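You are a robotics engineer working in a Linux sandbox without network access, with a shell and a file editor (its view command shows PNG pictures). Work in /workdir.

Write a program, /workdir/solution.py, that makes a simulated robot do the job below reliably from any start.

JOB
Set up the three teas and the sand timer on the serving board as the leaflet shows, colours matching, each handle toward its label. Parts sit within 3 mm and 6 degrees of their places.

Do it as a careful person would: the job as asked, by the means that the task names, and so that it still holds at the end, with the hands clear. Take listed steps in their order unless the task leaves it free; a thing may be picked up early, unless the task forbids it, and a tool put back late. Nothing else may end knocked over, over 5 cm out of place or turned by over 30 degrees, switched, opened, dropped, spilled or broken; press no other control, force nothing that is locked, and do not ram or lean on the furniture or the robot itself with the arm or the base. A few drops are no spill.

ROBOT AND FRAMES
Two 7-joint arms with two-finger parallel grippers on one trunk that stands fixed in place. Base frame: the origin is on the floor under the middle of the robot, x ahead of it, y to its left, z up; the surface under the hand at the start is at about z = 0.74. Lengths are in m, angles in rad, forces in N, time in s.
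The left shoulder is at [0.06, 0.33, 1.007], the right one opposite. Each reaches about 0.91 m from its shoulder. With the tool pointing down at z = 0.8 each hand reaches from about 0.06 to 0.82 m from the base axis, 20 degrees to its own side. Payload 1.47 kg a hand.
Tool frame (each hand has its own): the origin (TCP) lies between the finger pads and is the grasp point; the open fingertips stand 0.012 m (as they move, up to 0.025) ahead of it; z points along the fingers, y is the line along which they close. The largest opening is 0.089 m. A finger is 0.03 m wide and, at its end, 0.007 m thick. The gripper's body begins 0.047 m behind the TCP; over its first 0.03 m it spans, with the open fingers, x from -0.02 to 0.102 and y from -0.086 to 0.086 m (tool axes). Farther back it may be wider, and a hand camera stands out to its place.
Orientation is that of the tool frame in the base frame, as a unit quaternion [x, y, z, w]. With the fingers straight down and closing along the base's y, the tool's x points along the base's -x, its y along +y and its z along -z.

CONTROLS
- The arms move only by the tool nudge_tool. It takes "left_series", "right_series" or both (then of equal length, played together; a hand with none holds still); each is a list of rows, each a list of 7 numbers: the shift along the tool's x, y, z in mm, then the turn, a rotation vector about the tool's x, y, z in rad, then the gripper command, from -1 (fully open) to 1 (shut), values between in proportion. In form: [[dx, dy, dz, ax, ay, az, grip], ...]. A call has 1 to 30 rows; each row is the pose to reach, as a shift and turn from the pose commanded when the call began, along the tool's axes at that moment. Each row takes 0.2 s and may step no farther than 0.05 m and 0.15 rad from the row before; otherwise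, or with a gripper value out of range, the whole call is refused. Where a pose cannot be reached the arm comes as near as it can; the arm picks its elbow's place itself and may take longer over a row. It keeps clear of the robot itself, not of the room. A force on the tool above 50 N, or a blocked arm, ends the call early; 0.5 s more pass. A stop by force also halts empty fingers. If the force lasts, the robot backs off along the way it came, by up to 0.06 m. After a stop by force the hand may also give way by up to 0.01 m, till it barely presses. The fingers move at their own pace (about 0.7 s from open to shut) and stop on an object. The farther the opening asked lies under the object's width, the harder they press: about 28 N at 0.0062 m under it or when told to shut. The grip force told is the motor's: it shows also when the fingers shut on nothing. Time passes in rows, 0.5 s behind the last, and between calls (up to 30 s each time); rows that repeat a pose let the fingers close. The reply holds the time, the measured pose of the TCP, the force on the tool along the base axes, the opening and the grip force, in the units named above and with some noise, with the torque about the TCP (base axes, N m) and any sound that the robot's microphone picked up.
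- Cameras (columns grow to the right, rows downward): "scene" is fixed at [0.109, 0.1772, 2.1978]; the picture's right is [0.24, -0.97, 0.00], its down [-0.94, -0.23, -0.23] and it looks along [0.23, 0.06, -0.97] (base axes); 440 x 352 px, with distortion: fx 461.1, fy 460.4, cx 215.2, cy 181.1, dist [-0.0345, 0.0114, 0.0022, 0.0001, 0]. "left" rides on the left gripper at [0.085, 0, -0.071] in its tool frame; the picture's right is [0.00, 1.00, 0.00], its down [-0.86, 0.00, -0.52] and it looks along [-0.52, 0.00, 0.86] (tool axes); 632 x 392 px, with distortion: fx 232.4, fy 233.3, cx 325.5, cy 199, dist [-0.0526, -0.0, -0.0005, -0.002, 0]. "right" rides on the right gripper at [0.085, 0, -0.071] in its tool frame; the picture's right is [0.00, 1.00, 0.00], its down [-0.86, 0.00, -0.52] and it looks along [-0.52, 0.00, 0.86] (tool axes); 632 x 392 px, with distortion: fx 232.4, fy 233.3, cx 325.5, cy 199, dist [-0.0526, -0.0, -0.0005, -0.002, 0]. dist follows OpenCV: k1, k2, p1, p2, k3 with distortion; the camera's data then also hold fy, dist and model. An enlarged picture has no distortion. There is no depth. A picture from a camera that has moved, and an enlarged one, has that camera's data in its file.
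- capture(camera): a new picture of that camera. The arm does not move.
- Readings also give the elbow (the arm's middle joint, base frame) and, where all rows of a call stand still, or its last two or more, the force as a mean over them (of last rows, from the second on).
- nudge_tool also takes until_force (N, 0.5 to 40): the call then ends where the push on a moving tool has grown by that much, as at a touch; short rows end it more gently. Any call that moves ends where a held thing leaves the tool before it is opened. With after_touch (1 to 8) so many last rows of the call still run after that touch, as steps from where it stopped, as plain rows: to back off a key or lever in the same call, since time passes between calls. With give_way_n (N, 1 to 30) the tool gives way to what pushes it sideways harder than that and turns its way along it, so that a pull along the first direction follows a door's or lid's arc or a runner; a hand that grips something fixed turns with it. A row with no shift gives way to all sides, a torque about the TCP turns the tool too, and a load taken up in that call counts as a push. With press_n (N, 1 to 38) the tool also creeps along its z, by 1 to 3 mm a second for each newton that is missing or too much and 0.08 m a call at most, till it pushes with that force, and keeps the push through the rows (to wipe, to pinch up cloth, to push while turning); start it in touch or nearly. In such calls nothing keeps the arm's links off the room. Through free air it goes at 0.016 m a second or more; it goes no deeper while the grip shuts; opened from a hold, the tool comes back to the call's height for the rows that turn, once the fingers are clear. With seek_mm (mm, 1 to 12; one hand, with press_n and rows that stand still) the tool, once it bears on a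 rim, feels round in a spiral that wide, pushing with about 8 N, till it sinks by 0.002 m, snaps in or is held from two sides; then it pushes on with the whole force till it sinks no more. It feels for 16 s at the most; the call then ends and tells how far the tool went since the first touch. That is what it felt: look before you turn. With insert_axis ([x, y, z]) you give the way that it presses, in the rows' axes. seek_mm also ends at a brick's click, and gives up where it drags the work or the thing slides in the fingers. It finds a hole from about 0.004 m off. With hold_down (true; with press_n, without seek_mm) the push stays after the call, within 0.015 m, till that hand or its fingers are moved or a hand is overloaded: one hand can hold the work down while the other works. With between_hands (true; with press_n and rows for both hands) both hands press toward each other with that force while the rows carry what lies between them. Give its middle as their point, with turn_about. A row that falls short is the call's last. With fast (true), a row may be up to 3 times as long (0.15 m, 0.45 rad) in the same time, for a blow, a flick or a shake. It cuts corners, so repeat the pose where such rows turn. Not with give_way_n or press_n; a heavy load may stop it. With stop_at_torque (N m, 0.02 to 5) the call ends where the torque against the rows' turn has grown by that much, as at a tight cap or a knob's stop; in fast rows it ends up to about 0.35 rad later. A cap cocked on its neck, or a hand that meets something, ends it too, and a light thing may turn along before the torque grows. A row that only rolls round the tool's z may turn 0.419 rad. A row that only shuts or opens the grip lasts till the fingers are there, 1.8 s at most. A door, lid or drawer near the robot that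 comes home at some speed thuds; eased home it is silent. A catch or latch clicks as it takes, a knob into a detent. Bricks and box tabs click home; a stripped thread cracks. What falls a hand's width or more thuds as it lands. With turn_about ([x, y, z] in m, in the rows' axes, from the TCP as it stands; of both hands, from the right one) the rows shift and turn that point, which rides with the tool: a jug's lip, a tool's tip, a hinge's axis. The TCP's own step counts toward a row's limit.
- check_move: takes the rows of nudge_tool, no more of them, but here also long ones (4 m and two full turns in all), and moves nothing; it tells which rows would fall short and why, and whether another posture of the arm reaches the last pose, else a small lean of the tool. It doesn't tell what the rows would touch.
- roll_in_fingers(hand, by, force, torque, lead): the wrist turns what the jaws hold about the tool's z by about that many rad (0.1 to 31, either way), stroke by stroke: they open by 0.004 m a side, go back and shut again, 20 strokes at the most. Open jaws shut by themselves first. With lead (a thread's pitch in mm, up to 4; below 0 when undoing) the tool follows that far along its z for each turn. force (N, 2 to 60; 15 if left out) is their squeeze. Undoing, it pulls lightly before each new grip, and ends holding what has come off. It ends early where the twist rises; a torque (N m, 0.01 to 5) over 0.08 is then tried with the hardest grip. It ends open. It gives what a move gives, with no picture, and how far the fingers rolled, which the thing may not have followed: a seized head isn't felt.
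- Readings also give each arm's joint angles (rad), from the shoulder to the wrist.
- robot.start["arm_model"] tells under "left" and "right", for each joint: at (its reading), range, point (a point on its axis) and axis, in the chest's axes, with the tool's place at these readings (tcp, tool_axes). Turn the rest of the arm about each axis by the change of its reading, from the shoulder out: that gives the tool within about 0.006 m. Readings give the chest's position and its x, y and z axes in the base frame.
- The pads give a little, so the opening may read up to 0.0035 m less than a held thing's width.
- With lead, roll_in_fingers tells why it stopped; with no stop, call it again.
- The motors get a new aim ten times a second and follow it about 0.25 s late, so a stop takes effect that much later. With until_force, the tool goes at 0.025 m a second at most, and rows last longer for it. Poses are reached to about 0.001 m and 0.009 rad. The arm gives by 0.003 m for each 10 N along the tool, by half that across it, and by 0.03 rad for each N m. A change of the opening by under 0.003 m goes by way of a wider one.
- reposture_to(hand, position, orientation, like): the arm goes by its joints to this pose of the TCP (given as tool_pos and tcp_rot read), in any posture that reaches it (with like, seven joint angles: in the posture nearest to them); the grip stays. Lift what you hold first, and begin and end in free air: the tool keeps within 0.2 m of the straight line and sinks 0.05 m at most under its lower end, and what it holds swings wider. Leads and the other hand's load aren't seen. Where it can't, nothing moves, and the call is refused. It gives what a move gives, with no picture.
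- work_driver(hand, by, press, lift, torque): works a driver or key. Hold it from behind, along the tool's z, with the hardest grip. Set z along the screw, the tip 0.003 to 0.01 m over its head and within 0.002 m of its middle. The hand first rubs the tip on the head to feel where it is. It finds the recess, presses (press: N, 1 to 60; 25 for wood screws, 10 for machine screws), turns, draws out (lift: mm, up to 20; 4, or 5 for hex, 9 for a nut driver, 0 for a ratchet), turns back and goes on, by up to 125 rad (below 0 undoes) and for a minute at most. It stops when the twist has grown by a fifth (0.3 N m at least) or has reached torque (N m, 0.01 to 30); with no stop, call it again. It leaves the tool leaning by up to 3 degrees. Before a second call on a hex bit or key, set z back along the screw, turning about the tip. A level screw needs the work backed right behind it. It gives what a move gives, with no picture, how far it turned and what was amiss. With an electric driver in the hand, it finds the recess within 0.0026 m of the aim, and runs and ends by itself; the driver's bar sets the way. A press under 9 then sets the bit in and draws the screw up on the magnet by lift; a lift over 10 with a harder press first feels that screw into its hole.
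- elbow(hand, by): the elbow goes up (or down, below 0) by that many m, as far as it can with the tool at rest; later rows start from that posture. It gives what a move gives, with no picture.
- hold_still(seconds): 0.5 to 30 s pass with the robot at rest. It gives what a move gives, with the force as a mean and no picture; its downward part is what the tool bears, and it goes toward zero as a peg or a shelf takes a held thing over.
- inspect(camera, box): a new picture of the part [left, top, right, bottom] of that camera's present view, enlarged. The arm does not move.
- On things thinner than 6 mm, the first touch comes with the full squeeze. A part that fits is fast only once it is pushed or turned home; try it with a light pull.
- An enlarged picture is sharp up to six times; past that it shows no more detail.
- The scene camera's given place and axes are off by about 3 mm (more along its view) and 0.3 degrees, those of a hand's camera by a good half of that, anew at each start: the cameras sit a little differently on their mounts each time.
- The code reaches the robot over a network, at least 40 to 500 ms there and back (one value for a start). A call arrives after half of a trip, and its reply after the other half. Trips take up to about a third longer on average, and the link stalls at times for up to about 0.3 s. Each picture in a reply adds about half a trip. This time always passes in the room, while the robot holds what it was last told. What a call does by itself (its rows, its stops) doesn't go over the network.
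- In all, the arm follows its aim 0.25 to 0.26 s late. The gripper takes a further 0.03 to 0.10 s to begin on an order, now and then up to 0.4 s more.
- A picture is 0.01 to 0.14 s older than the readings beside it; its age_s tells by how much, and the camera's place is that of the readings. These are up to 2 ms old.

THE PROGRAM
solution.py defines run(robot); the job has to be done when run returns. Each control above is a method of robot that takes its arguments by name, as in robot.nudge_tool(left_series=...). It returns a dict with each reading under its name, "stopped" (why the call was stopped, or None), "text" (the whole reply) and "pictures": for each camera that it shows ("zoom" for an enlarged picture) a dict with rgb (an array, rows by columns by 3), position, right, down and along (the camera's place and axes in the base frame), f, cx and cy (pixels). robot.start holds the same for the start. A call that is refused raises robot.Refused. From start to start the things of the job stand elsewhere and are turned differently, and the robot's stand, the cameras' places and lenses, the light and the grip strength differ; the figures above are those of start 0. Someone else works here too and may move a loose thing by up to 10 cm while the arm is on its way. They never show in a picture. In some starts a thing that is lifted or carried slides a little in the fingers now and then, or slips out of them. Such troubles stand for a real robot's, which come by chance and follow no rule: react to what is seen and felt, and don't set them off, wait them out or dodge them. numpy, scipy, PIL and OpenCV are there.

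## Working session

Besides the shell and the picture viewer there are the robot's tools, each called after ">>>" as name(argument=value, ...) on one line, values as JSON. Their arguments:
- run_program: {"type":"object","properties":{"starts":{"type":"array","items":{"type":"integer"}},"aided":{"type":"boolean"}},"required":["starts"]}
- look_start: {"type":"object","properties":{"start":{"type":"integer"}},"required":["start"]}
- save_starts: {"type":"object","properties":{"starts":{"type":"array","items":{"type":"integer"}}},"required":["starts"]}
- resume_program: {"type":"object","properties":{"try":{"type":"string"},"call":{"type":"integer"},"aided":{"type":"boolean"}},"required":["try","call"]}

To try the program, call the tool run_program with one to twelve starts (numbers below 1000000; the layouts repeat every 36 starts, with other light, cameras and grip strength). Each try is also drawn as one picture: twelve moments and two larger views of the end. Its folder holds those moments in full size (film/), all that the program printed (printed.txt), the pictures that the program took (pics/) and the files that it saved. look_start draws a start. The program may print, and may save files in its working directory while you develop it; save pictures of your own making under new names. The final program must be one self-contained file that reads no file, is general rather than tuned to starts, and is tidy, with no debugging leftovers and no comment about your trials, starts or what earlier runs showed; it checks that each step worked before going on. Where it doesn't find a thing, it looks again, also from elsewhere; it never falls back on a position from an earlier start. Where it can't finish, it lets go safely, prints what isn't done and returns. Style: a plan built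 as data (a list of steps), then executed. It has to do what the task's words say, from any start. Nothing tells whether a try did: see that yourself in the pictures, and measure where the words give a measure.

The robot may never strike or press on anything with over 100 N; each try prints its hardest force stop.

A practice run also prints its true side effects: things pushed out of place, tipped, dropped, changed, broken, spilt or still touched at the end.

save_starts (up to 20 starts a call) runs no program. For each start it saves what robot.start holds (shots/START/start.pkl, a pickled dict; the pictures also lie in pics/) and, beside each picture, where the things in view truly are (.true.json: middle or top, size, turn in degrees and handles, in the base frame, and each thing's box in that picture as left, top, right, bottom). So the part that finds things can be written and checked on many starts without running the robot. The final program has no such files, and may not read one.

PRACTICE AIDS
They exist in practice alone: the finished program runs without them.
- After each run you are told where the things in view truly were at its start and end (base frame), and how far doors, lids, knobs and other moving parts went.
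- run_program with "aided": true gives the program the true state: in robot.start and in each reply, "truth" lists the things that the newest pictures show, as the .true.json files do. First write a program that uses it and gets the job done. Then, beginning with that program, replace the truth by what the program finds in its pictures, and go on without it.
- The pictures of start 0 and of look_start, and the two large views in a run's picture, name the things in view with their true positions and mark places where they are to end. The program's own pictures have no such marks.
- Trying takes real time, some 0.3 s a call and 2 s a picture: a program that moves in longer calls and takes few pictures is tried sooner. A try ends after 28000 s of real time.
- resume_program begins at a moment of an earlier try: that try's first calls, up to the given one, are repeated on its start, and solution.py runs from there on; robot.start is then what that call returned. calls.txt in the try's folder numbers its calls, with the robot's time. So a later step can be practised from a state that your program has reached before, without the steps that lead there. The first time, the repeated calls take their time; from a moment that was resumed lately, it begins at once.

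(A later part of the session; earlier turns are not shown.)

```bash
cd /workdir && ls && wc -l src/*.py && cat src/10_geometry.py
```

```text
build.sh
dev
lay.py
pics
plot.py
reach.py
runs
shots
solution.py
src
start0
v
  278 src/10_geometry.py
  222 src/20_vision.py
  197 src/30_finding.py
  263 src/40_planning.py
  117 src/50_arm.py
  388 src/60_job.py
 1465 total
"""Sets up three teas and a sand timer on the serving board, in the leaflet's order.

The hand cameras find every thing by fitting its outline to the edges in their pictures. Each step
of the plan takes one part, measures how it hangs in the fingers, sets it on its seat by touch and
looks whether it sits right. Lengths are in metres, except in the tables marked as millimetres.
"""
import functools
import itertools
from dataclasses import dataclass

import cv2
import numpy as np
from scipy.ndimage import maximum_filter
from scipy.optimize import least_squares, linear_sum_assignment
from scipy.spatial.transform import Rotation

MM = 1e-3
DEG = np.pi / 180
EX, EY, EZ = np.eye(3)
TABLE_Z = 0.74


# ---------------------------------------------------------------- frames

def frame(position=(0, 0, 0), turn=(0, 0, 0)):
    """A 4 x 4 pose from a position and a rotation vector."""
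    pose = np.eye(4)
    pose[:3, :3] = Rotation.from_rotvec(turn).as_matrix()
    pose[:3, 3] = position
    return pose


def upright(position, yaw=0.0):
    return frame(position, EZ * yaw)


def apply(pose, points):
    return np.asarray(points) @ pose[:3, :3].T + pose[:3, 3]


def inverse(pose):
    return np.linalg.inv(pose)


def shifted(pose, shift):
    return frame(shift) @ pose


def displaced(pose, twist, pivot):
    """The pose shifted by twist[:3] and turned by twist[3:] about a pivot."""
    return frame(pivot + twist[:3], twist[3:]) @ shifted(pose, -pivot)


def turn_of(pose):
    return Rotation.from_matrix(pose[:3, :3]).as_rotvec()


def yaw_of(pose):
    return np.arctan2(pose[1, 0] - pose[0, 1], pose[0, 0] + pose[1, 1])


def lean_of(pose):
    return np.arccos(np.clip(pose[2, 2], -1, 1))


def wrap(angle):
    return (angle + np.pi) % (2 * np.pi) - np.pi


def norm(vectors):
    return np.linalg.norm(vectors, axis=-1)


def unit(vectors):
    return vectors / np.maximum(norm(vectors), 1e-12)[..., None]


def slide(direction, extent):
    """A freedom of a fit: a shift of up to that extent along a direction."""
    return np.r_[direction, 0, 0, 0] * extent


def swivel(axis, extent):
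    """A freedom of a fit: a turn of up to that angle about an axis."""
    return np.r_[0, 0, 0, axis] * extent


def on_plane(extent):
    return [slide(EX, extent), slide(EY, extent)]


# ---------------------------------------------------------------- shapes

def circle(radius, height, count=48, centre=(0, 0)):
    """Points on a level circle and their tangents, as rows of six numbers."""
    angle = np.arange(count) * 2 * np.pi / count
    cos, sin, zero = np.cos(angle), np.sin(angle), np.zeros(count)
    return np.c_[centre[0] + radius * cos, centre[1] + radius * sin, height + zero, -sin, cos, zero]


def polyline(corners, spacing):
    """Points along straight pieces and their tangents, as rows of six numbers."""
    rows = []
    for start, end in itertools.pairwise(np.asarray(corners, float)):
        count = max(1, round(norm(end - start) / spacing))
        share = (np.arange(count)[:, None] + 0.5) / count
        rows.append(np.c_[start + share * (end - start), np.tile(unit(end - start), (count, 1))])
    return np.vstack(rows)


class RoundShape:
    """A turned part with its foot at the origin; all arguments are (radius, height) in mm.

    hull is its profile, rims are the circles that show as edges, flanks the cones whose silhouette
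    shows, and handle is the middle line of a tube on the side of -y.
    """
    TUBE = 2.7 * MM

    def __init__(self, hull, rims, flanks=(), handle=()):
        self.hull = np.array(hull) * MM
        self.radius, self.height = self.hull.max(axis=0)
        self.rims = np.vstack([circle(r * MM, z * MM, 48 if r > 10 else 20) for r, z in rims])
        self.flanks = np.array(flanks) * MM
        self.handle = polyline([(0, -r * MM, z * MM) for r, z in handle], 3 * MM) if handle else None
        profile = polyline([(0, 0, 0), *[(r, 0, z) for r, z in self.hull], (0, 0, self.height)], 1.4 * MM)
        self.skin = np.vstack([circle(r, z, int(r / (0.22 * MM)) + 1)[:, :3] for r, _, z in profile[:, :3]])
        if handle:
            tube = [self.handle[:, :3] + np.array(side) * self.TUBE for side in itertools.product((-1, 0, 1), repeat=3)]
            self.skin = np.vstack([self.skin, *tube])

    def edges(self, eye):
        rows = [self.rims]
        for (r0, z0), (r1, z1) in self.flanks:
            cos = (r0 + (r1 - r0) / (z1 - z0) * (eye[2] - z0)) / max(norm(eye[:2]), 1e-6)
            if abs(cos) < 0.95:
                for angle in np.arctan2(eye[1], eye[0]) + np.array([-1, 1]) * np.arccos(cos):
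                    out = np.array([np.cos(angle), np.sin(angle), 0])
                    rows.append(polyline([out * r0 + EZ * z0, out * r1 + EZ * z1], 4 * MM))
        return np.vstack(rows)

    def handle_edges(self, eye):
        middle, tangents = self.handle[:, :3], self.handle[:, 3:]
        across = np.cross(tangents, unit(eye - middle))
        seen = norm(across) > 0.3
        return np.vstack([np.c_[middle + side * self.TUBE * unit(across), tangents][seen]
                          for side in (-1, 1)])

    def hides(self, points, eye):
        """Which points (in the part's frame) the part covers from that eye."""
        ray = unit(eye - points)
        nearest = ((EZ * self.height / 2 - points) * ray).sum(axis=1)
        along = np.maximum(nearest - 0.06, 0)[:, None] + np.arange(1, 120, 1.5) * MM
        probe = points[:, None] + ray[:, None] * along[..., None]
        wall = np.interp(probe[..., 2], self.hull[:, 1], self.hull[:, 0], left=0, right=0)
        return (norm(probe[..., :2]) < wall - 0.5 * MM).any(axis=1)


class FlatShape:
    """A thing whose edges are the same from every side; skin holds points all over its upper face."""
    height = 0.0

    def __init__(self, skin, *rows):
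        self.skin, self.rows = skin, np.vstack(rows)

    def edges(self, eye):
        return self.rows

    def hides(self, points, eye):
        return np.zeros(len(points), bool)


def grid(low, high, spacing):
    """Points that fill a box, no farther apart than the spacing."""
    steps = [np.linspace(a, b, int(np.ceil((b - a) / spacing)) + 1) for a, b in zip(low, high)]
    return np.stack(np.meshgrid(*steps, indexing="ij"), axis=-1).reshape(-1, len(steps))


def rectangle(half_x, half_y, height):
    return [(i * half_x, j * half_y, height) for i, j in ((-1, -1), (1, -1), (1, 1), (-1, 1), (-1, -1))]


BOARD_HALF = np.array([180, 70]) * MM
BOARD_FLOOR, BOARD_TOP = 12 * MM, 20 * MM
TEA_RINGS = np.array([(-125, 16), (-30, 16), (65, 16)]) * MM
TIMER_RING = np.array([143, 16]) * MM
LABEL_Y = -52 * MM
LEAFLET_HALF, LEAFLET_DEPTH, LEAFLET_HEIGHT = 210 * MM, 151 * MM, 267 * MM


def on_leaflet(x, up):
    """A point on the leaflet's face, which leans back from the origin; up runs from 0 to 1."""
    return x, up * LEAFLET_DEPTH, np.interp(up, [0, 1], [3 * MM, LEAFLET_HEIGHT])


SHAPES = {
    "holder": RoundShape(
        hull=[(30, 0), (30, 3), (23, 9), (23, 12), (29, 16), (29, 62), (29.8, 64)],
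        rims=[(29.8, 62.5), (28.3, 63.2), (29.9, 0.6)], flanks=[((29, 18), (29, 60))],
        handle=[(31, 54.5), (45, 60.5), (56, 53), (57, 38), (44, 26), (31, 23.5)]),
    "glass": RoundShape(
        hull=[(24, 0), (25, 2), (29, 98)],
        rims=[(29, 98.2), (26.6, 98.2), (25, 2.4)], flanks=[((25.3, 8), (28.6, 90))]),
    "strainer": RoundShape(
        hull=[(20.5, 0), (25, 46), (30, 46.5), (30, 48.5), (26, 48.6), (26, 59)],
        rims=[(25.9, 58.4), (22, 58.4), (29.7, 47.5), (20.5, 1.6)], flanks=[((20.8, 3), (25, 44))]),
    "lid": RoundShape(
        hull=[(21, 0), (21, 6.9), (27, 7), (27, 10.4), (7, 13), (7, 27)],
        rims=[(26.7, 10.5), (26.7, 7.4), (7, 26.6)], flanks=[((7, 15), (7, 25))]),
    "timer": RoundShape(
        hull=[(16, 0), (16, 6), (11, 6.1), (11, 69.9), (16, 70), (16, 76)],
        rims=[(16, 75.5), (16, 5.5)]),
    "board": FlatShape(
        grid((*-BOARD_HALF, BOARD_TOP), (*BOARD_HALF, BOARD_TOP), 1.4 * MM),
        polyline(rectangle(*BOARD_HALF, BOARD_TOP), 8 * MM),
        *[circle(r * MM, z * MM, centre=ring) for ring in TEA_RINGS for r, z in ((34.6, 18.1), (31, 16.6))],
        *[circle(r * MM, z * MM, 32, TIMER_RING) for r, z in ((20.4, 20.2), (16.8, 18.7))]),
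    "leaflet": FlatShape(
        np.c_[on_leaflet(*grid((-LEAFLET_HALF, 0), (LEAFLET_HALF, 1.3 * LEAFLET_DEPTH), 1.4 * MM).T / [[1], [LEAFLET_DEPTH]])],
        *[polyline([on_leaflet(-LEAFLET_HALF, up), on_leaflet(LEAFLET_HALF, up)], 16 * MM) for up in (0, 0.46, 0.9, 1)],
        *[polyline([on_leaflet(x * MM, 0), on_leaflet(x * MM, 0.9)], 12 * MM) for x in (-210, -100, 0, 100, 210)]),
}


@dataclass(eq=False)
class Thing:
    kind: str
    pose: np.ndarray
    colour: str | None = None

    @property
    def shape(self):
        return SHAPES[self.kind]

    @property
    def foot(self):
        return self.pose[:3, 3]

    @property
    def top(self):
        return apply(self.pose, EZ * self.shape.height)

    def at(self, pose):
        return Thing(self.kind, pose, self.colour)

    def hides(self, points, eye):
        local = inverse(self.pose)
        return self.shape.hides(apply(local, points), apply(local, eye))

    def __str__(self):
        return f"{self.colour} {self.kind}" if self.colour else self.kind


# ---------------------------------------------------------------- the hand

MAX_OPENING = 0.089
CAMERA_AT = np.array([0.085, 0.0, -0.071])


def fingertip(opening):
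    """How far the fingertips stand ahead of the TCP."""
    return np.interp(opening, [0, 0.015, 0.04, 0.06, 0.075, 0.089], [25, 24.6, 23.3, 20.5, 17, 12]) * MM


def hand_boxes(opening):
    """The hand as boxes (low corner, high corner) in the tool frame; the finger plates come first."""
    half, tip = opening / 2 / MM, fingertip(opening) / MM
    elbow = min(half + 51, 86)
    finger = [((-16, half, tip - 41), (16, half + 9, tip)),
              ((-9, half + 9, tip - 41), (9, half + 15, tip - 8)),
              ((-16, half + 2, tip - 56), (16, half + 21, tip - 41)),
              ((-16, half - 8, tip - 72), (16, half + 14, tip - 56)),
              ((-8, half + 14, tip - 68), (8, half + 38, tip - 53)),
              ((-8, 45, tip - 100), (8, elbow, tip - 67))]
    boxes = [box for low, high in finger
             for box in ((low, high), ((low[0], -high[1], low[2]), (high[0], -low[1], high[2])))]
    boxes += [((-21, -53, -150), (35, 53, -45)), ((-50, -18, -115), (-21, 18, -72)),
              ((35, -8, -125), (75, 8, -85)), ((68, -16, -104), (112, 16, -60))]
    return np.array(boxes) * MM
```

```bash
cd /workdir && cat src/20_vision.py
```

```text
# ---------------------------------------------------------------- pictures

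def contrast_field(rgb):
    """The structure tensor (xx, xy, yy) of a colour picture, relative to its local brightness."""
    red, green, blue = cv2.split(cv2.GaussianBlur(rgb, (0, 0), 0.7))
    grey = (red + green + blue) / 3
    layers = cv2.merge([grey, 1.2 * (red - green), (red + green) / 2 - blue])
    light = 8 * (cv2.GaussianBlur(grey, (0, 0), 6) + 25)[..., None]
    dx, dy = cv2.Sobel(layers, -1, 1, 0) / light, cv2.Sobel(layers, -1, 0, 1) / light
    return cv2.merge([(dx * dx).sum(axis=2), (dx * dy).sum(axis=2), (dy * dy).sum(axis=2)])


def direction_field(tensor, noise):
    """Edge directions as doubled angles, with a length from 0 (no edge) to 1 (a clear edge)."""
    xx, xy, yy = cv2.split(tensor)
    return cv2.merge([xx - yy, 2 * xy]) / (xx + yy + np.float32(noise ** 2))[..., None]


def sample(image, pixels, method=cv2.INTER_LINEAR):
    """The picture's values at pixels of shape (rows, columns, 2)."""
    return cv2.remap(image, pixels.astype(np.float32), None, method)


class View:
    """A hand camera's picture. mount corrects the camera's given place; hand is the tool's pose."""

    def __init__(self, picture, mount, hand, opening):
        axes = np.column_stack([picture[name] for name in ("right", "down", "along")])
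        self.given = frame(picture["position"], Rotation.from_matrix(axes).as_rotvec())
        self.mount, self.hand, self.opening = mount, hand, opening
        self.focus = np.array([picture["f"], picture.get("fy", picture["f"])])
        self.centre = np.array([picture["cx"], picture["cy"]])
        self.distortion = picture.get("dist", (0, 0, 0, 0, 0))
        self.rgb = picture["rgb"].astype(np.float32)
        self.size = np.array(self.rgb.shape[1::-1])
        self.tensor = contrast_field(self.rgb)
        strength = np.sqrt(self.tensor[..., 0] + self.tensor[..., 2])
        self.noise = max(3 * float(np.percentile(strength, 35)), 0.012)
        self.blurred = {}

    def directions(self, blur):
        blur = round(blur, 1)
        if blur not in self.blurred:
            self.blurred[blur] = cv2.GaussianBlur(direction_field(self.tensor, self.noise), (0, 0), blur)
        return self.blurred[blur]

    @property
    def pose(self):
        return self.given @ self.mount

    @property
    def eye(self):
        return self.pose[:3, 3]

    def project(self, points):
        local = apply(inverse(self.pose), points)
        x, y = np.moveaxis(np.clip(local[..., :2] / np.maximum(local[..., 2:], 1e-3), -2, 2), -1, 0)
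        k1, k2, p1, p2, k3 = self.distortion
        if k1:
            r2 = np.minimum(x * x + y * y, 4)
            radial = 1 + r2 * (k1 + r2 * (k2 + r2 * k3))
            x, y = (x * radial + 2 * p1 * x * y + p2 * (r2 + 2 * x * x),
                    y * radial + 2 * p2 * x * y + p1 * (r2 + 2 * y * y))
        return np.stack([x, y], axis=-1) * self.focus + self.centre

    def frames(self, pixels, margin=3):
        return ((pixels > margin) & (pixels < self.size - 1 - margin)).all(axis=-1)

    def behind_hand(self, points):
        """Which points the fingers or the palm cover."""
        local = inverse(self.hand)
        eye, boxes = apply(local, self.eye), hand_boxes(self.opening)[:-2]
        ray = (apply(local, points) - eye)[:, None] + 1e-9
        low, high = (boxes[:, 0] - MM - eye) / ray, (boxes[:, 1] + MM - eye) / ray
        enter, leave = np.minimum(low, high).max(axis=2), np.maximum(low, high).min(axis=2)
        return ((enter < leave) & (enter < 1) & (leave > 0)).any(axis=1)

    def shows(self, points, things=()):
        """Which points lie in the picture, covered neither by the hand nor by one of the things."""
        seen = self.frames(self.project(points))
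        seen[seen] = ~self.behind_hand(points[seen])
        rays = unit(points - self.eye)
        for thing in things:
            middle = (thing.foot + thing.top) / 2 - self.eye
            near = seen & (norm(np.cross(rays, middle)) < 0.06)
            if near.any():
                seen[near] = ~thing.hides(points[near], self.eye)
        return seen

    def colours(self, points, things=()):
        points = points[self.shows(points, things)]
        return sample(self.rgb, self.project(points)[None])[0] if len(points) else np.zeros((0, 3))

    def rectified(self, corner, cell, shape, height):
        """The picture laid on a level plane (rows along x, columns along y), and where it is valid."""
        rows, columns = np.indices(shape, dtype=np.float32)
        points = np.dstack([corner[0] + cell * rows, corner[1] + cell * columns, np.full(shape, height)])
        pixels = self.project(points)
        valid = self.frames(pixels)
        coarse = self.behind_hand(points[::4, ::4].reshape(-1, 3)).reshape(points[::4, ::4].shape[:2])
        valid &= ~np.kron(maximum_filter(coarse, 3), np.ones((4, 4), bool))[:shape[0], :shape[1]]
        return cv2.remap(self.rgb, pixels.astype(np.float32), None, cv2.INTER_LINEAR,
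                         borderMode=cv2.BORDER_REPLICATE), valid


class Outline:
    """The edges that a thing should show in a view, and how they move when the thing does."""

    def __init__(self, view, thing, others=(), parts=("body",)):
        eye, shape = apply(inverse(thing.pose), view.eye), thing.shape
        rows = np.vstack([shape.edges(eye) if part == "body" else shape.handle_edges(eye) for part in parts])
        rows = rows[~shape.hides(rows[:, :3], eye)]
        points, tangents = apply(thing.pose, rows[:, :3]), rows[:, 3:] @ thing.pose[:3, :3].T
        seen = view.shows(points, others)
        self.view, self.points, self.share = view, points[seen], seen.mean() if len(seen) else 0.0
        self.pixels = view.project(self.points)
        along = unit(view.project(self.points + 1e-4 * tangents[seen]) - self.pixels)
        self.normals = along[:, ::-1] * (-1, 1)
        self.doubled = np.c_[self.normals[:, 0] ** 2 - self.normals[:, 1] ** 2, 2 * self.normals.prod(axis=1)]

    def __len__(self):
        return len(self.points)

    def flow(self, twists, pivot):
        """Pixel shifts, of shape (twists, points, 2), that the twists give."""
        speed = twists[:, None, :3] + np.cross(twists[:, None, 3:], self.points - pivot)
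        return (self.view.project(self.points + 0.01 * speed) - self.pixels) / 0.01

    def slopes(self, twists, pivot):
        """Pixel shifts along the normals, of shape (points, twists), that the twists give."""
        return (self.flow(twists, pivot) * self.normals).sum(axis=2).T

    def support(self, shifts=0.0, blur=0.6):
        """How clearly each point, moved by the shifts, lies on an edge of its own direction."""
        pixels = (self.pixels + shifts).reshape(-1, len(self), 2)
        return (sample(self.view.directions(blur), pixels) * self.doubled).sum(axis=2)

    def offsets(self, reach):
        """The distance in pixels along each normal to the nearest clear edge, NaN where there is none."""
        steps = np.arange(-reach, reach + 0.05, 0.1)
        pixels = self.pixels[:, None] + self.normals[:, None] * steps[:, None]
        xx, xy, yy = np.moveaxis(sample(self.view.tensor, pixels, cv2.INTER_CUBIC), -1, 0)
        nx, ny = self.normals.T[..., None]
        across = xx * nx * nx + 2 * xy * nx * ny + yy * ny * ny
        peak = (across == maximum_filter(across, (1, 7))) & (across > 0.75 * (xx + yy))
        peak &= across > (0.7 * self.view.noise) ** 2
        peak[:, [0, -1]] = False
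        best = np.argmax(peak * np.abs(across) ** 0.25 * np.exp(-(steps / reach) ** 2), axis=1)
        return np.where(peak.any(axis=1), steps[best], np.nan)


def outlines(views, thing, others=(), parts=("body",)):
    found = [Outline(view, thing, others, parts) for view in views]
    return [outline for outline in found if len(outline) >= 10]


def match(views, thing, others=(), parts=("body",)):
    """How well the pictures show the thing at its pose, from 0 to 1."""
    found = outlines(views, thing, others, parts)
    return sum(o.support().sum() for o in found) / (sum(map(len, found)) + 15)


def solve_robustly(rows, offsets, prior_rows, prior_offsets):
    """The least-squares step that brings model edges onto seen edges, with little weight on strays."""
    rows, offsets = rows[np.isfinite(offsets)], offsets[np.isfinite(offsets)]
    step = np.zeros(rows.shape[1])
    for scale in (2.0, 1.0, 0.6, 0.5, 0.5):
        weighted = rows.T / (1 + ((offsets - rows @ step) / scale) ** 2)
        step = np.linalg.solve(weighted @ rows + prior_rows.T @ prior_rows,
                               weighted @ offsets + prior_rows.T @ prior_offsets)
    return step


def search(views, thing, freedoms, others=(), parts=("body",)):
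    """The thing moved, within its freedoms, to about where the pictures support it best."""
    twists, scale = np.array(freedoms), 1.0
    trials = np.random.default_rng(0).uniform(-1, 1, (min(25 * 3 ** len(twists), 1500), len(twists)))
    trials[0] = 0
    while found := outlines(views, thing, others, parts):
        flows = [outline.flow(twists * scale, thing.top) for outline in found]
        spreads = [np.sqrt((flow ** 2).sum(axis=2).mean(axis=1).max()) for flow in flows]
        score = sum(outline.support(np.tensordot(trials, flow, 1), max(0.6, spread / 9)).sum(axis=1)
                    for outline, flow, spread in zip(found, flows, spreads))
        thing = thing.at(displaced(thing.pose, trials[np.argmax(score)] @ twists * scale, thing.top))
        if max(spreads) < 2.5:
            break
        scale *= 0.3 if len(twists) < 3 else 0.5
    return thing


def refine(views, thing, freedoms, others=(), parts=("body",)):
    """The thing moved, within its freedoms, exactly onto the edges nearby."""
    twists = np.array(freedoms)
    for reach in (2.5, 1.5, 1.2):
        found = outlines(views, thing, others, parts)
        if not found:
            break
        rows = np.vstack([o.slopes(twists, thing.top) for o in found])
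        offsets = np.concatenate([o.offsets(reach) for o in found])
        step = solve_robustly(rows, offsets, 3 * np.eye(len(twists)), np.zeros(len(twists)))
        thing = thing.at(displaced(thing.pose, step @ twists, thing.top))
    return thing


def fit(views, thing, freedoms, others=()):
    """The thing fitted to the pictures, and how well they show it there."""
    thing = refine(views, search(views, thing, freedoms, others), freedoms, others)
    return thing, match(views, thing, others)


def fit_handle(views, thing, others=(), span=np.pi):
    """The holder turned about its axis, by up to span, to where its handle shows, and how well."""
    def turned(angle):
        return thing.at(thing.pose @ upright((0, 0, 0), angle))

    handle = ("handle",)
    best = turned(max(np.arange(-span, span + 1e-6, 3 * DEG), key=lambda a: match(views, turned(a), others, handle)))
    spin = [swivel(thing.pose[:3, 2], 3 * DEG)]
    best = refine(views, search(views, best, spin, others, handle), spin, others, handle)
    return best, match(views, best, others, handle)
```

```bash
cd /workdir && cat src/30_finding.py
```

```text
# ---------------------------------------------------------------- finding things

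TABLE_AREA = np.array([(0.18, -0.66), (1.12, 0.92)])
COLOURS = ("black", "green", "pink")
LANDMARKS = {"holder": [(29.1, 64)], "glass": [(29, 98), (26.6, 98)], "strainer": [(25.8, 59), (22, 59)],
             "lid": [(27, 10), (7, 26)], "timer": [(16, 76)]}
COLOURED_RIM = {"strainer": (24, 59), "lid": (19, 11.5)}
LEAST_MATCH = 0.4


class Chart:
    """The edges of several views laid on level planes over an area, to search for circles and lines."""
    CELL = 2 * MM

    def __init__(self, views, area):
        self.views, self.corner = views, area[0]
        self.shape = tuple(((area[1] - area[0]) / self.CELL).astype(int))
        self.planes = {}

    def plane(self, height):
        if height not in self.planes:
            total, count = np.zeros((*self.shape, 2), np.float32), np.zeros(self.shape, np.float32)
            for view in self.views:
                rgb, valid = view.rectified(self.corner, self.CELL, self.shape, TABLE_Z + height)
                total += direction_field(contrast_field(rgb), view.noise) * valid[..., None]
                count += valid
            self.planes[height] = total / (count + 0.2)[..., None]
        return self.planes[height]

    def votes(self, rows):
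        """For each cell, how well the edges (all at one height) show when they are centred on it."""
        half = int(np.abs(rows[:, :2]).max() / self.CELL) + 3
        kernel = np.zeros((2 * half + 1, 2 * half + 1, 2), np.float32)
        cells = np.round(rows[:, :2] / self.CELL).astype(int) + half
        tx, ty = rows[:, 3], rows[:, 4]
        np.add.at(kernel, tuple(cells.T), np.c_[tx * tx - ty * ty, -2 * tx * ty] / len(rows))
        field = self.plane(rows[0, 2])
        return sum(cv2.filter2D(field[..., i], -1, kernel[..., i], borderType=cv2.BORDER_CONSTANT) for i in (0, 1))

    def circle_votes(self, circles):
        return np.mean([self.votes(circle(r * MM, z * MM, 200)) for r, z in circles], axis=0)

    def peaks(self, votes, count, apart=15 * MM):
        """The table points with the most votes, each with its votes."""
        cells = np.argwhere((votes == maximum_filter(votes, int(2 * apart / self.CELL))) & (votes > 0.1))
        cells = cells[np.argsort(-votes[tuple(cells.T)])[:count]]
        return [(np.r_[self.corner + cell * self.CELL, TABLE_Z], votes[tuple(cell)]) for cell in cells]

    def value(self, votes, points):
        return sample(votes, ((points[..., :2] - self.corner) / self.CELL)[..., ::-1])


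def best_views(views, thing, count=3):
    """The views that show most of the thing, from nearest."""
    def worth(view):
        return view.shows(apply(thing.pose, thing.shape.edges(EZ)[::4, :3])).mean() / norm(view.eye - thing.top)

    return sorted(views, key=worth)[-count:]


def find_board(chart):
    """The board, from its row of rings."""
    big, small = chart.circle_votes([(31, 18), (35, 18)]), chart.circle_votes([(16.8, 18), (20.8, 18)])
    rings = np.c_[np.vstack([TEA_RINGS, TIMER_RING]), np.zeros(4)]
    guesses = []
    for point, _ in chart.peaks(big, 5):
        for ring in rings[:3]:
            poses = [upright(point, yaw) @ frame(-ring) for yaw in np.arange(0, 360, 0.5) * DEG]
            places = np.array([apply(pose, rings) for pose in poses])
            votes = chart.value(big, places[:, :3]).sum(axis=1) + chart.value(small, places[:, 3:])[:, 0]
            guesses.append((votes.max(), Thing("board", poses[np.argmax(votes)])))
    guesses = [board for _, board in sorted(guesses, key=lambda guess: -guess[0])[:4]]
    return best_fit(chart.views, guesses, on_plane(5 * MM) + [swivel(EZ, 2 * DEG)])


def find_leaflet(chart):
    """The leaflet, from the line on which it stands and from the printed frames above that line."""
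    lines = []
    for yaw in np.arange(-120, -60, 1.0) * DEG:
        along = upright((0, 0, 0), yaw)[:3, 0] * LEAFLET_HALF
        votes = chart.votes(polyline([-along, along], MM))
        lines += [(score, upright(point, yaw)) for point, score in chart.peaks(votes, 30, apart=5 * MM)]
    distinct = []
    for _, pose in sorted(lines, key=lambda pair: -pair[0]):
        if len(distinct) < 80 and all(norm(apply(other, pose[:3, 3]) / (0.05, 0.006, 1)) > 1 for other in distinct):
            distinct.append(inverse(pose))
    guesses = []
    for pose in map(inverse, distinct):
        shifts = np.arange(-50, 51, 1.5) * MM
        found = outlines(chart.views, Thing("leaflet", pose))
        support = sum(o.support(shifts[:, None, None] * o.flow(slide(pose[:3, 0], 1)[None], EZ), 1.5).sum(axis=1)
                      for o in found)
        guess = Thing("leaflet", pose @ frame(EX * shifts[np.argmax(support)]))
        guesses.append((np.max(support) / (sum(map(len, found)) + 100), guess))
    guesses = [leaflet for _, leaflet in sorted(guesses, key=lambda pair: -pair[0])[:4]]
    return best_fit(chart.views, guesses, on_plane(10 * MM) + [swivel(EZ, 2 * DEG)])


def best_fit(views, guesses, freedoms):
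    fits = [fit(best_views(views, guess, 4), guess, freedoms) for guess in guesses]
    thing, score = max(fits, key=lambda pair: pair[1], default=(None, 0))
    return thing if score > LEAST_MATCH else None


def table_colour(views):
    return np.median(np.vstack([view.rgb[::6, ::6].reshape(-1, 3) for view in views]), axis=0)


def colour_name(rgb, table):
    """Which tea colour some pixels have, under the light that the table's colour tells."""
    if len(rgb) < 5:
        return None
    red, green, blue = np.median(rgb, axis=0) / table
    if red > 1.35 * green and red > 0.35:
        return "pink"
    if green > 1.35 * red and green > 0.15:
        return "green"
    return "black" if green < 0.65 else None


def part_colour(views, part):
    radius, height = COLOURED_RIM[part.kind]
    points = apply(part.pose, circle(radius * MM, height * MM)[:, :3])
    return colour_name(np.vstack([view.colours(points) for view in views]), table_colour(views))


def label_colours(views, board):
    """The colour of the label in front of each tea ring: the greenest, the reddest and the one between."""
    patch = np.array([(side * x, y, 0) for side in (-1, 1) for x in range(24, 30) for y in range(-5, 6)]) * MM
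    redness = []
    for x, _ in TEA_RINGS:
        points = apply(board.pose, patch + (x, LABEL_Y, BOARD_FLOOR))
        red, green, _ = np.median(np.vstack([view.colours(points) for view in views]), axis=0)
        redness.append(red / green)
    return [("green", "black", "pink")[rank] for rank in np.argsort(np.argsort(redness))]


def find_parts(chart, wanted, known):
    """Standing parts for as many of the wanted (kind, colour) pairs as show clear of the known things."""
    wanted, candidates = list(wanted), []
    for kind in dict.fromkeys(kind for kind, _ in wanted):
        for point, _ in chart.peaks(chart.circle_votes(LANDMARKS[kind]), 14):
            guess = Thing(kind, upright(point))
            if not any(overlap(guess, thing) for thing in known):
                views = best_views(chart.views, guess)
                part, score = fit(views, guess, on_plane(4 * MM), known)
                part.colour = part_colour(views, part) if kind in COLOURED_RIM else None
                candidates.append((score, part))
    found = []
    for score, part in sorted(candidates, key=lambda pair: -pair[0]):
        if score > LEAST_MATCH and (part.kind, part.colour) in wanted \
                and not any(overlap(part, other) for other in found):
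            wanted.remove((part.kind, part.colour))
            found.append(fit_handle(best_views(chart.views, part, 2), part)[0] if part.kind == "holder" else part)
    return found


def sighting(view, part, things):
    """The pixel at which a picture shows the middle of a part's top; None unless it shows the part clearly."""
    others = [thing for thing in things if thing is not part]
    if Outline(view, part, others).share > 0.75:
        seen, score = fit([view], part, on_plane(6 * MM), others)
        if score > 0.55:
            return view.project(seen.top)
    return None


def calibrate(mounts, views, parts, things):
    """Corrects the cameras' mounts and the parts' places so that all sightings of the parts agree."""
    spreads = np.r_[([2 * MM] * 3 + [0.2 * DEG] * 3) * len(mounts), [5 * MM] * 2 * len(parts)]
    starts = [part.pose for part in parts]
    sightings = [(view, part, pixel) for view in views for part in parts
                 if (pixel := sighting(view, part, things)) is not None]

    def misfit(errors):
        mount_errors, shifts = np.split(errors * spreads, [6 * len(mounts)])
        for mount, error in zip(mounts, mount_errors.reshape(-1, 6)):
            mount[:] = frame(error[:3], error[3:])
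        for part, start, shift in zip(parts, starts, shifts.reshape(-1, 2)):
            part.pose = shifted(start, (*shift, 0))
        return np.concatenate([errors / 2] + [
            (view.project(part.top) - pixel) / (0.3 + 0.1 * MM * view.focus / norm(view.eye - part.top))
            for view, part, pixel in sightings])

    misfit(least_squares(misfit, np.zeros(len(spreads)), loss="soft_l1").x)


def overlap(part, thing):
    """Whether a part standing on the table would be inside another thing."""
    x, y, _ = apply(inverse(thing.pose), part.foot)
    if thing.kind == "board":
        return abs(x) < BOARD_HALF[0] and abs(y) < BOARD_HALF[1]
    if thing.kind == "leaflet":
        return abs(x) < LEAFLET_HALF and 0 < y < 2 * LEAFLET_DEPTH
    return norm((part.foot - thing.foot)[:2]) < 0.8 * (part.shape.radius + thing.shape.radius)
```

```bash
cd /workdir && cat src/40_planning.py src/50_arm.py
```

```text
# ---------------------------------------------------------------- planning grasps and routes

SHOULDERS = {"left": np.array([0.06, 0.33, 1.007]), "right": np.array([0.06, -0.33, 1.007])}
UPPER_ARM, FOREARM, FOREARM_SKEW = 0.2977, 0.3512, 12.75 * DEG
WRIST_BACK, WRIST_ASIDE, WRIST_NEAREST, WRIST_REACH = 0.247, 0.076, 0.21, 0.634
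MOST_TWIST, LEAST_BEND = 150 * DEG, 22 * DEG
CRUISE_Z = TABLE_Z + 0.115
ROUTE_MARGIN = 16 * MM
CLOSENESS_COSTS = {4 * MM: np.inf, 8 * MM: 1.0, ROUTE_MARGIN: 0.3}
TILTS = np.array([0, 5, 10, 15, 20, 25, 30, 35, 40, 45, 50, 55, -5, -10, -15, -20]) * DEG
AZIMUTHS = np.arange(0, 360, 10) * DEG
RELAY_COST = 1.5


@dataclass(frozen=True)
class Grip:
    """Where a kind of part is held: its width there, and the band of heights that the pads may cover."""
    width: float
    low: float
    high: float
    tilt_cost: float

    @property
    def approach(self):
        return self.width + 16 * MM

    @property
    def release(self):
        return self.width + 10 * MM


GRIPS = {"holder": Grip(58 * MM, 30 * MM, 62 * MM, 2.0), "glass": Grip(57.5 * MM, 68 * MM, 98 * MM, 2.0),
         "strainer": Grip(52 * MM, 50 * MM, 59 * MM, 4.0), "lid": Grip(14 * MM, 14 * MM, 27 * MM, 4.0),
         "timer": Grip(32 * MM, 54 * MM, 76 * MM, 3.0)}


def attitude(azimuth, tilt):
    """The tool pointing down with its camera toward the azimuth, the fingers leaning that way by the tilt."""
    return frame(turn=EZ * azimuth) @ frame(turn=EX * np.pi) @ frame(turn=EY * tilt)


def azimuth_of(hand):
    return np.arctan2(hand[..., 0, 1], -hand[..., 1, 1])


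def tilt_of(hand):
    return np.arctan2(hand[..., 2, 0], -hand[..., 2, 2])


@functools.cache
def grasp_in_part(kind, tilt):
    """The tool's pose in a part's frame that puts the part's axis through the middle of the pads' cover."""
    grip, turned = GRIPS[kind], attitude(0, tilt)
    tip = fingertip(grip.width)
    pad = apply(turned, grid((-15 * MM, 0, tip - 36 * MM), (15 * MM, 0, tip), 0.5 * MM))
    rise = grip.low - pad[:, 2].min()
    return shifted(turned, (-pad[pad[:, 2] + rise < grip.high, 0].mean(), 0, rise))


@functools.cache
def hand_skin(*openings):
    """Points all over the hand, at these openings, and over the wrist behind it."""
    boxes = np.unique(np.vstack([hand_boxes(opening) for opening in openings]), axis=0)
    faces = [points[np.isclose(points[:, None], box).any(axis=(1, 2))]
             for box in boxes for points in [grid(*box, 9 * MM if box[0, 2] > -0.06 else 14 * MM)]]
    return np.vstack(faces + [circle(0.052, -back, 16)[:, :3] for back in np.arange(0.16, 0.31, 0.025)])


def wrist_of(hands, side):
    flange = hands[..., :3, 3] - WRIST_BACK * hands[..., :3, 2]
    inward = np.cross(np.cross(hands[..., :3, 2], SHOULDERS[side] - flange), hands[..., :3, 2])
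    return flange + WRIST_ASIDE * unit(inward)


def stretch_of(hands, side):
    return norm(wrist_of(hands, side) - SHOULDERS[side])


def bend_of(hands, side):
    """The angle between the forearm and the tool with the elbow up; near zero the wrist would flip over."""
    span = wrist_of(hands, side) - SHOULDERS[side]
    stretch = norm(span)
    at_wrist = np.arccos(np.clip((FOREARM ** 2 + stretch ** 2 - UPPER_ARM ** 2) / (2 * FOREARM * stretch), -1, 1))
    pitch = (np.arcsin(span[..., 2] / stretch) - at_wrist - FOREARM_SKEW)[..., None]
    forearm = unit(span * (1, 1, 0)) * np.cos(pitch) + EZ * np.sin(pitch)
    return np.arccos((forearm * hands[..., :3, 2]).sum(axis=-1))


def reachable(hands, side):
    stretch = stretch_of(hands, side)
    return (stretch > WRIST_NEAREST) & (stretch < WRIST_REACH + MM) & (bend_of(hands, side) > LEAST_BEND)


def polar(hands, side):
    """The tool's distance and bearing from the shoulder, its height, its twist from that bearing and its tilt."""
    x, y, _ = np.moveaxis(hands[..., :3, 3] - SHOULDERS[side], -1, 0)
    bearing = np.arctan2(y, x)
    return np.array([np.hypot(x, y), bearing, hands[..., 2, 3], wrap(azimuth_of(hands) - bearing), tilt_of(hands)])


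def from_polar(side, distance, bearing, height, twist, tilt):
    """The tool's pose for such figures, drawn in toward the shoulder where it would be out of reach."""
    outward = np.array([np.cos(bearing), np.sin(bearing), 0])
    hand = shifted(attitude(bearing + twist, tilt), SHOULDERS[side] * (1, 1, 0) + distance * outward + height * EZ)
    for _ in range(3):
        hand = shifted(hand, -outward * max(stretch_of(hand, side) - WRIST_REACH, 0))
    return hand


def body_points(hands, side, skin):
    """The skin carried by each tool pose, and the underside of the forearm."""
    wrists = wrist_of(hands, side)
    back = unit(SHOULDERS[side] - wrists)
    axes = np.stack([back, unit(np.cross(EZ, back)), np.broadcast_to(EZ, back.shape)], axis=1)
    along, across = grid((-0.05, -0.05), (0.3, 0.05), 0.02).T
    forearm = np.c_[along, across, -np.sqrt(0.055 ** 2 - across ** 2)] @ axes + wrists[:, None]
    carried = skin @ hands[:, :3, :3].swapaxes(1, 2) + hands[:, None, :3, 3]
    return np.concatenate([carried, forearm], axis=1, dtype=np.float32)


class Terrain:
    """The height of the things over each cell of the table."""
    CELL = 2 * MM
    CORNER, SHAPE = (0.1, -0.75), (530, 880)

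    def __init__(self, things):
        self.heights, self.widened = np.zeros(self.SHAPE, np.float32), {}
        for thing in things:
            points = apply(thing.pose, thing.shape.skin)
            np.maximum.at(self.heights, self.cells(points), points[:, 2].astype(np.float32))

    def cells(self, points):
        return tuple(((points[..., i] - self.CORNER[i]) / self.CELL).astype(int).clip(0, self.SHAPE[i] - 1)
                     for i in (0, 1))

    def intrusion(self, points, margin):
        """How far each set of points has to rise to keep that margin from all things, and clear of the table."""
        if margin not in self.widened:
            disc = cv2.getStructuringElement(cv2.MORPH_ELLIPSE, (2 * round(margin / self.CELL) + 1,) * 2)
            self.widened[margin] = np.maximum(cv2.dilate(self.heights, disc) + margin, TABLE_Z + 5 * MM)
        return (self.widened[margin][self.cells(points)] - points[..., 2]).max(axis=-1)

    def room(self, points):
        """The distance from points on the table to the nearest thing."""
        free = (self.heights == 0).astype(np.uint8)
        return cv2.distanceTransform(free, cv2.DIST_L2, 5)[self.cells(points)] * self.CELL


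def hover_rise(hands, side, skin, terrain):
    """How far tool poses have to rise before they may move sideways."""
    points = body_points(hands, side, skin)
    return np.maximum(terrain.intrusion(points, ROUTE_MARGIN), CRUISE_Z - points[..., 2].min(axis=1)).clip(0)


def stance_costs(hands, side, part, things):
    """What it costs to hold a part, where it stands or is to stand, from each of the tool poses."""
    grip = GRIPS[part.kind]
    terrain = Terrain([thing for thing in things if not shares_axis(thing, part)])
    twists = np.abs(polar(hands, side)[3])
    costs = np.where((twists < MOST_TWIST) & reachable(hands, side), 0.03 * twists ** 2, np.inf)
    usable = np.flatnonzero(np.isfinite(costs))
    if len(usable):
        points = body_points(hands[usable], side, hand_skin(grip.width, grip.approach))
        intrusions = {margin: terrain.intrusion(points, margin) for margin in CLOSENESS_COSTS}
        for margin, cost in CLOSENESS_COSTS.items():
            costs[usable[intrusions[margin] > 0]] += cost
        lowest = apply(part.pose, part.shape.skin[::40])
        rise = np.maximum(intrusions[ROUTE_MARGIN], max(
            Terrain(things).intrusion(lowest, ROUTE_MARGIN) + 10 * MM, CRUISE_Z - lowest[:, 2].min()))
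        raised = hands[usable].copy()
        raised[:, 2, 3] += rise
        stretch = np.maximum(stretch_of(raised, side), stretch_of(hands[usable], side))
        costs[usable] += np.where(reachable(raised, side), 15 * (stretch - 0.61).clip(0), np.inf)
    return costs


def shares_axis(thing, part):
    return thing.kind in GRIPS and norm((thing.foot - part.foot)[:2]) < 15 * MM


def grasp_table(side, part, things):
    """The grasps of a standing part by tilt and azimuth, as tool poses in its frame, and their costs."""
    turns = np.array([upright((0, 0, 0), azimuth) for azimuth in AZIMUTHS])
    grasps = np.array([turns @ grasp_in_part(part.kind, tilt) for tilt in TILTS])
    costs = stance_costs(part.pose @ grasps.reshape(-1, 4, 4), side, part, things).reshape(grasps.shape[:2])
    if part.kind == "holder":
        beside_handle = np.abs(np.cos(AZIMUTHS))
        costs += np.where(beside_handle < 0.65, 0.3 * beside_handle ** 2, np.inf)
    return grasps, costs + GRIPS[part.kind].tilt_cost / 2 * TILTS[:, None] ** 2


@dataclass
class Transfer:
    """One arm takes a part with a grasp (a tool pose in the part's frame) and sets it down at a goal."""
    cost: float
    side: str
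    part: Thing
    grasp: np.ndarray
    goal: Thing


def plan_transfer(side, part, goal, things, any_yaw=False):
    """The cheapest way for one arm to bring a part to the goal; a holder keeps to the goal's yaw."""
    others = [thing for thing in things if thing is not part]
    grasps, taking = grasp_table(side, part, others)
    if np.isfinite(taking).any():
        setting = grasp_table(side, goal, others)[1]
        taking = taking + (setting if part.kind == "holder" else setting.min(axis=1, keepdims=True))
    best = np.unravel_index(np.argmin(taking), taking.shape)
    return Transfer(taking[best], side, part, grasps[best], goal)


def cheapest(transfers):
    return min(transfers, key=lambda transfer: transfer.cost)


def free_spots(things, table, near, count=4):
    """Roomy places on the known part of the table (a convex outline) that lie close to all the given points."""
    spots = np.array([(*spot, TABLE_Z) for spot in grid(*TABLE_AREA, 0.015)
                      if cv2.pointPolygonTest(table, tuple(spot), False) > 0])
    room = Terrain(things).room(spots)
    far = np.max([norm((spots - point)[:, :2]) for point in near], axis=0)
    worth = np.where(room > 0.045, np.minimum(room, 0.085) - (far - 0.62).clip(0) - 0.02 * far, -np.inf)
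    chosen = []
    while len(chosen) < count and np.isfinite(worth.max()):
        chosen.append(spots[np.argmax(worth)])
        worth[norm(spots - chosen[-1]) < 0.05] = -np.inf
    return chosen


def plan_relay(part, goal, things, table):
    """The cheapest way to bring a part to a free spot from which it can go on to the goal."""
    others = [thing for thing in things if thing is not part]
    best = Transfer(np.inf, "left", part, np.eye(4), goal)
    ends = [min(SHOULDERS.values(), key=lambda shoulder: norm(shoulder - end.foot)) for end in (part, goal)]
    for spot in free_spots(others, table, ends + [SHOULDERS["left"]]):
        for yaw in np.arange(0, 360, 45) * DEG if part.kind == "holder" else [0.0]:
            stop = part.at(upright(spot, yaw))
            if Terrain(others).intrusion(apply(stop.pose, stop.shape.skin[::7]) + EZ * 6 * MM, 10 * MM) > 0:
                continue
            first = cheapest(plan_transfer(side, part, stop, things) for side in SHOULDERS)
            if first.cost + RELAY_COST < best.cost:
                first.cost += RELAY_COST + cheapest(plan_transfer(side, stop, goal, others) for side in SHOULDERS).cost
                best = cheapest([best, first])
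    return best


def plan_route(side, start, goal, skin, terrain):
    """Tool poses that lead from one hovering pose to another, rising over what lies between; None if none do."""
    ends = np.array([polar(start, side), polar(goal, side)])
    shares = np.linspace(0, 1, 41)
    for lift in np.arange(0, 0.3, 0.015):
        raised = ends + (0, 0, lift, 0, 0)
        corners = np.vstack([ends[0], raised, ends[1]])
        figures = np.transpose([np.interp(shares, (0, 0.1, 0.9, 1), column) for column in corners.T])
        route = np.array([from_polar(side, *row) for row in figures])
        across = route[4:-4]
        if bend_of(across, side).min() > 0.8 * LEAST_BEND and \
                terrain.intrusion(body_points(across, side, skin), ROUTE_MARGIN - 2 * MM).max() <= 0:
            return [*route[1:-1], goal]
    return None


# ---------------------------------------------------------------- the arms

class Setback(Exception):
    """Something did not go as planned; the step may be tried again."""


def shake(pose, other):
    """The distance and the angle between two poses."""
    between = inverse(pose) @ other
    return norm(between[:3, 3]), norm(turn_of(between))


def blend(pose, other, share):
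    between = inverse(pose) @ other
    return pose @ frame(share * between[:3, 3], share * turn_of(between))


def eased(path, pace):
    """Poses, one for each row, that run along the path at up to that pace, starting and ending gently."""
    lengths = [max(distance / pace, angle / 0.13, 1e-6) for distance, angle in map(shake, path, path[1:])]
    marks = np.r_[0, np.cumsum(lengths)]
    time = np.linspace(0, 1, int(1.5 * marks[-1]) + 3)[1:]
    places = np.interp(marks[-1] * time ** 2 * (3 - 2 * time), marks, np.arange(len(path)))
    pieces = np.minimum(places.astype(int), len(path) - 2)
    return [blend(path[piece], path[piece + 1], place - piece) for piece, place in zip(pieces, places)]


class Arm:
    """One arm with its gripper and camera. aim is the pose last commanded, pose the one measured."""

    def __init__(self, robot, side):
        self.robot, self.side = robot, side
        self.read(robot.start)
        self.aim, self.grip, self.mount = self.pose, -1.0, np.eye(4)
        self.lens = View(robot.start["pictures"][side], np.eye(4), self.pose, self.opening)
        self.part = self.hold = None

    def read(self, reply):
        turn = Rotation.from_quat(reply[f"{self.side}_tcp_rot"]).as_rotvec()
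        self.pose, self.opening = frame(reply[f"{self.side}_tool_pos"], turn), reply[f"{self.side}_width"]
        self.reply = reply  #DBG

    @property
    def load(self):
        """The held part, where it is now."""
        return self.part.at(self.pose @ self.hold)

    @property
    def skin(self):
        """Points all over the hand and what it holds, in the tool frame."""
        hand = hand_skin(round(self.opening, 2))
        return np.vstack([hand, apply(self.hold, self.part.shape.skin[::30])]) if self.part else hand

    def series(self, poses):
        steps = [inverse(self.aim) @ pose for pose in poses]
        return {f"{self.side}_series": [[*map(float, np.r_[step[:3, 3] / MM, turn_of(step)]), self.grip]
                                        for step in steps]}

    def can_follow(self, path):
        reply = self.robot.check_move(**self.series(path))
        if f"{self.side} hand would fall short" in reply: debug('SHORT', reply['text'][:400])  #DBG
        return f"{self.side} hand would fall short" not in reply

    def follow(self, path, pace=0.04, **stop):
        """Moves through the poses; tells whether it got to the end without being stopped."""
        poses = eased([self.aim, *path], pace)
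        for chunk in np.array_split(poses, -(-len(poses) // 30)):
            reply = self.robot.nudge_tool(**self.series(chunk), **stop)
            self.read(reply)
            distance, angle = shake(self.pose, chunk[-1])
            if reply["stopped"] or distance > 8 * MM or angle > 3 * DEG:
                if not stop or 'as asked' not in str(reply['stopped']): debug('STOP', reply['stopped'], distance, angle, reply[f'{self.side}_joint angles'], reply['text'][:300])  #DBG
                self.aim = self.pose
                return False
            self.aim = blend(chunk[-1], self.pose, 0.2)
        return True

    def move(self, *path, pace=0.04, **stop):
        if not self.follow(path, pace, **stop):
            raise Setback(f"the {self.side} arm was stopped on its way")

    def settle(self, goal, point):
        """Edges the tool on until a point that rides with it is where the goal pose puts it."""
        self.move(goal, pace=6 * MM)
        for _ in range(5):
            here = apply(self.pose, point)
            shift, turn = apply(goal, point) - here, turn_of(goal @ inverse(self.pose))
            debug('      settle', shift / MM, turn / DEG, level=2)  #DBG
            if norm(shift[:2]) < 0.3 * MM and abs(shift[2]) < MM and norm(turn) < 0.5 * DEG:
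                break
            self.move(displaced(self.aim, 0.7 * np.r_[shift, turn], here))

    def set_opening(self, opening):
        self.grip = float(np.clip(1 - 2 * opening / MAX_OPENING, -1, 1))
        self.read(self.robot.nudge_tool(**self.series([self.aim] * 3)))

    def reposture(self, goal):
        """Goes to a pose in the plain posture: elbow up and the wrist in the middle of its range."""
        orientation = Rotation.from_rotvec(turn_of(goal)).as_quat()
        self.read(self.robot.reposture_to(hand=self.side, position=goal[:3, 3].tolist(),
                                          orientation=orientation.tolist(), like=[0, -0.5, 0, 2, 0, 1.4, 0]))
        self.aim = blend(goal, self.pose, 0.5)

    def look(self, points=None):
        """A picture: the whole view, or the part of it that holds the points, enlarged."""
        if points is None:
            picture = self.robot.capture(camera=self.side)["pictures"][self.side]
        else:
            pixels = self.lens.project(apply(self.lens.hand @ inverse(self.pose), points)).clip(0, self.lens.size)
            low, high = pixels.min(axis=0), pixels.max(axis=0)
            size = np.clip(((high - low + 16) / self.lens.size).max(), 1 / 5, 1) * self.lens.size
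            corner = np.clip((low + high - size) / 2, 0, self.lens.size - size)
            box = np.r_[corner, corner + size].astype(int).tolist()
            picture = self.robot.inspect(camera=self.side, box=box)["pictures"]["zoom"]
        return View(picture, self.mount, self.pose, self.opening)
```

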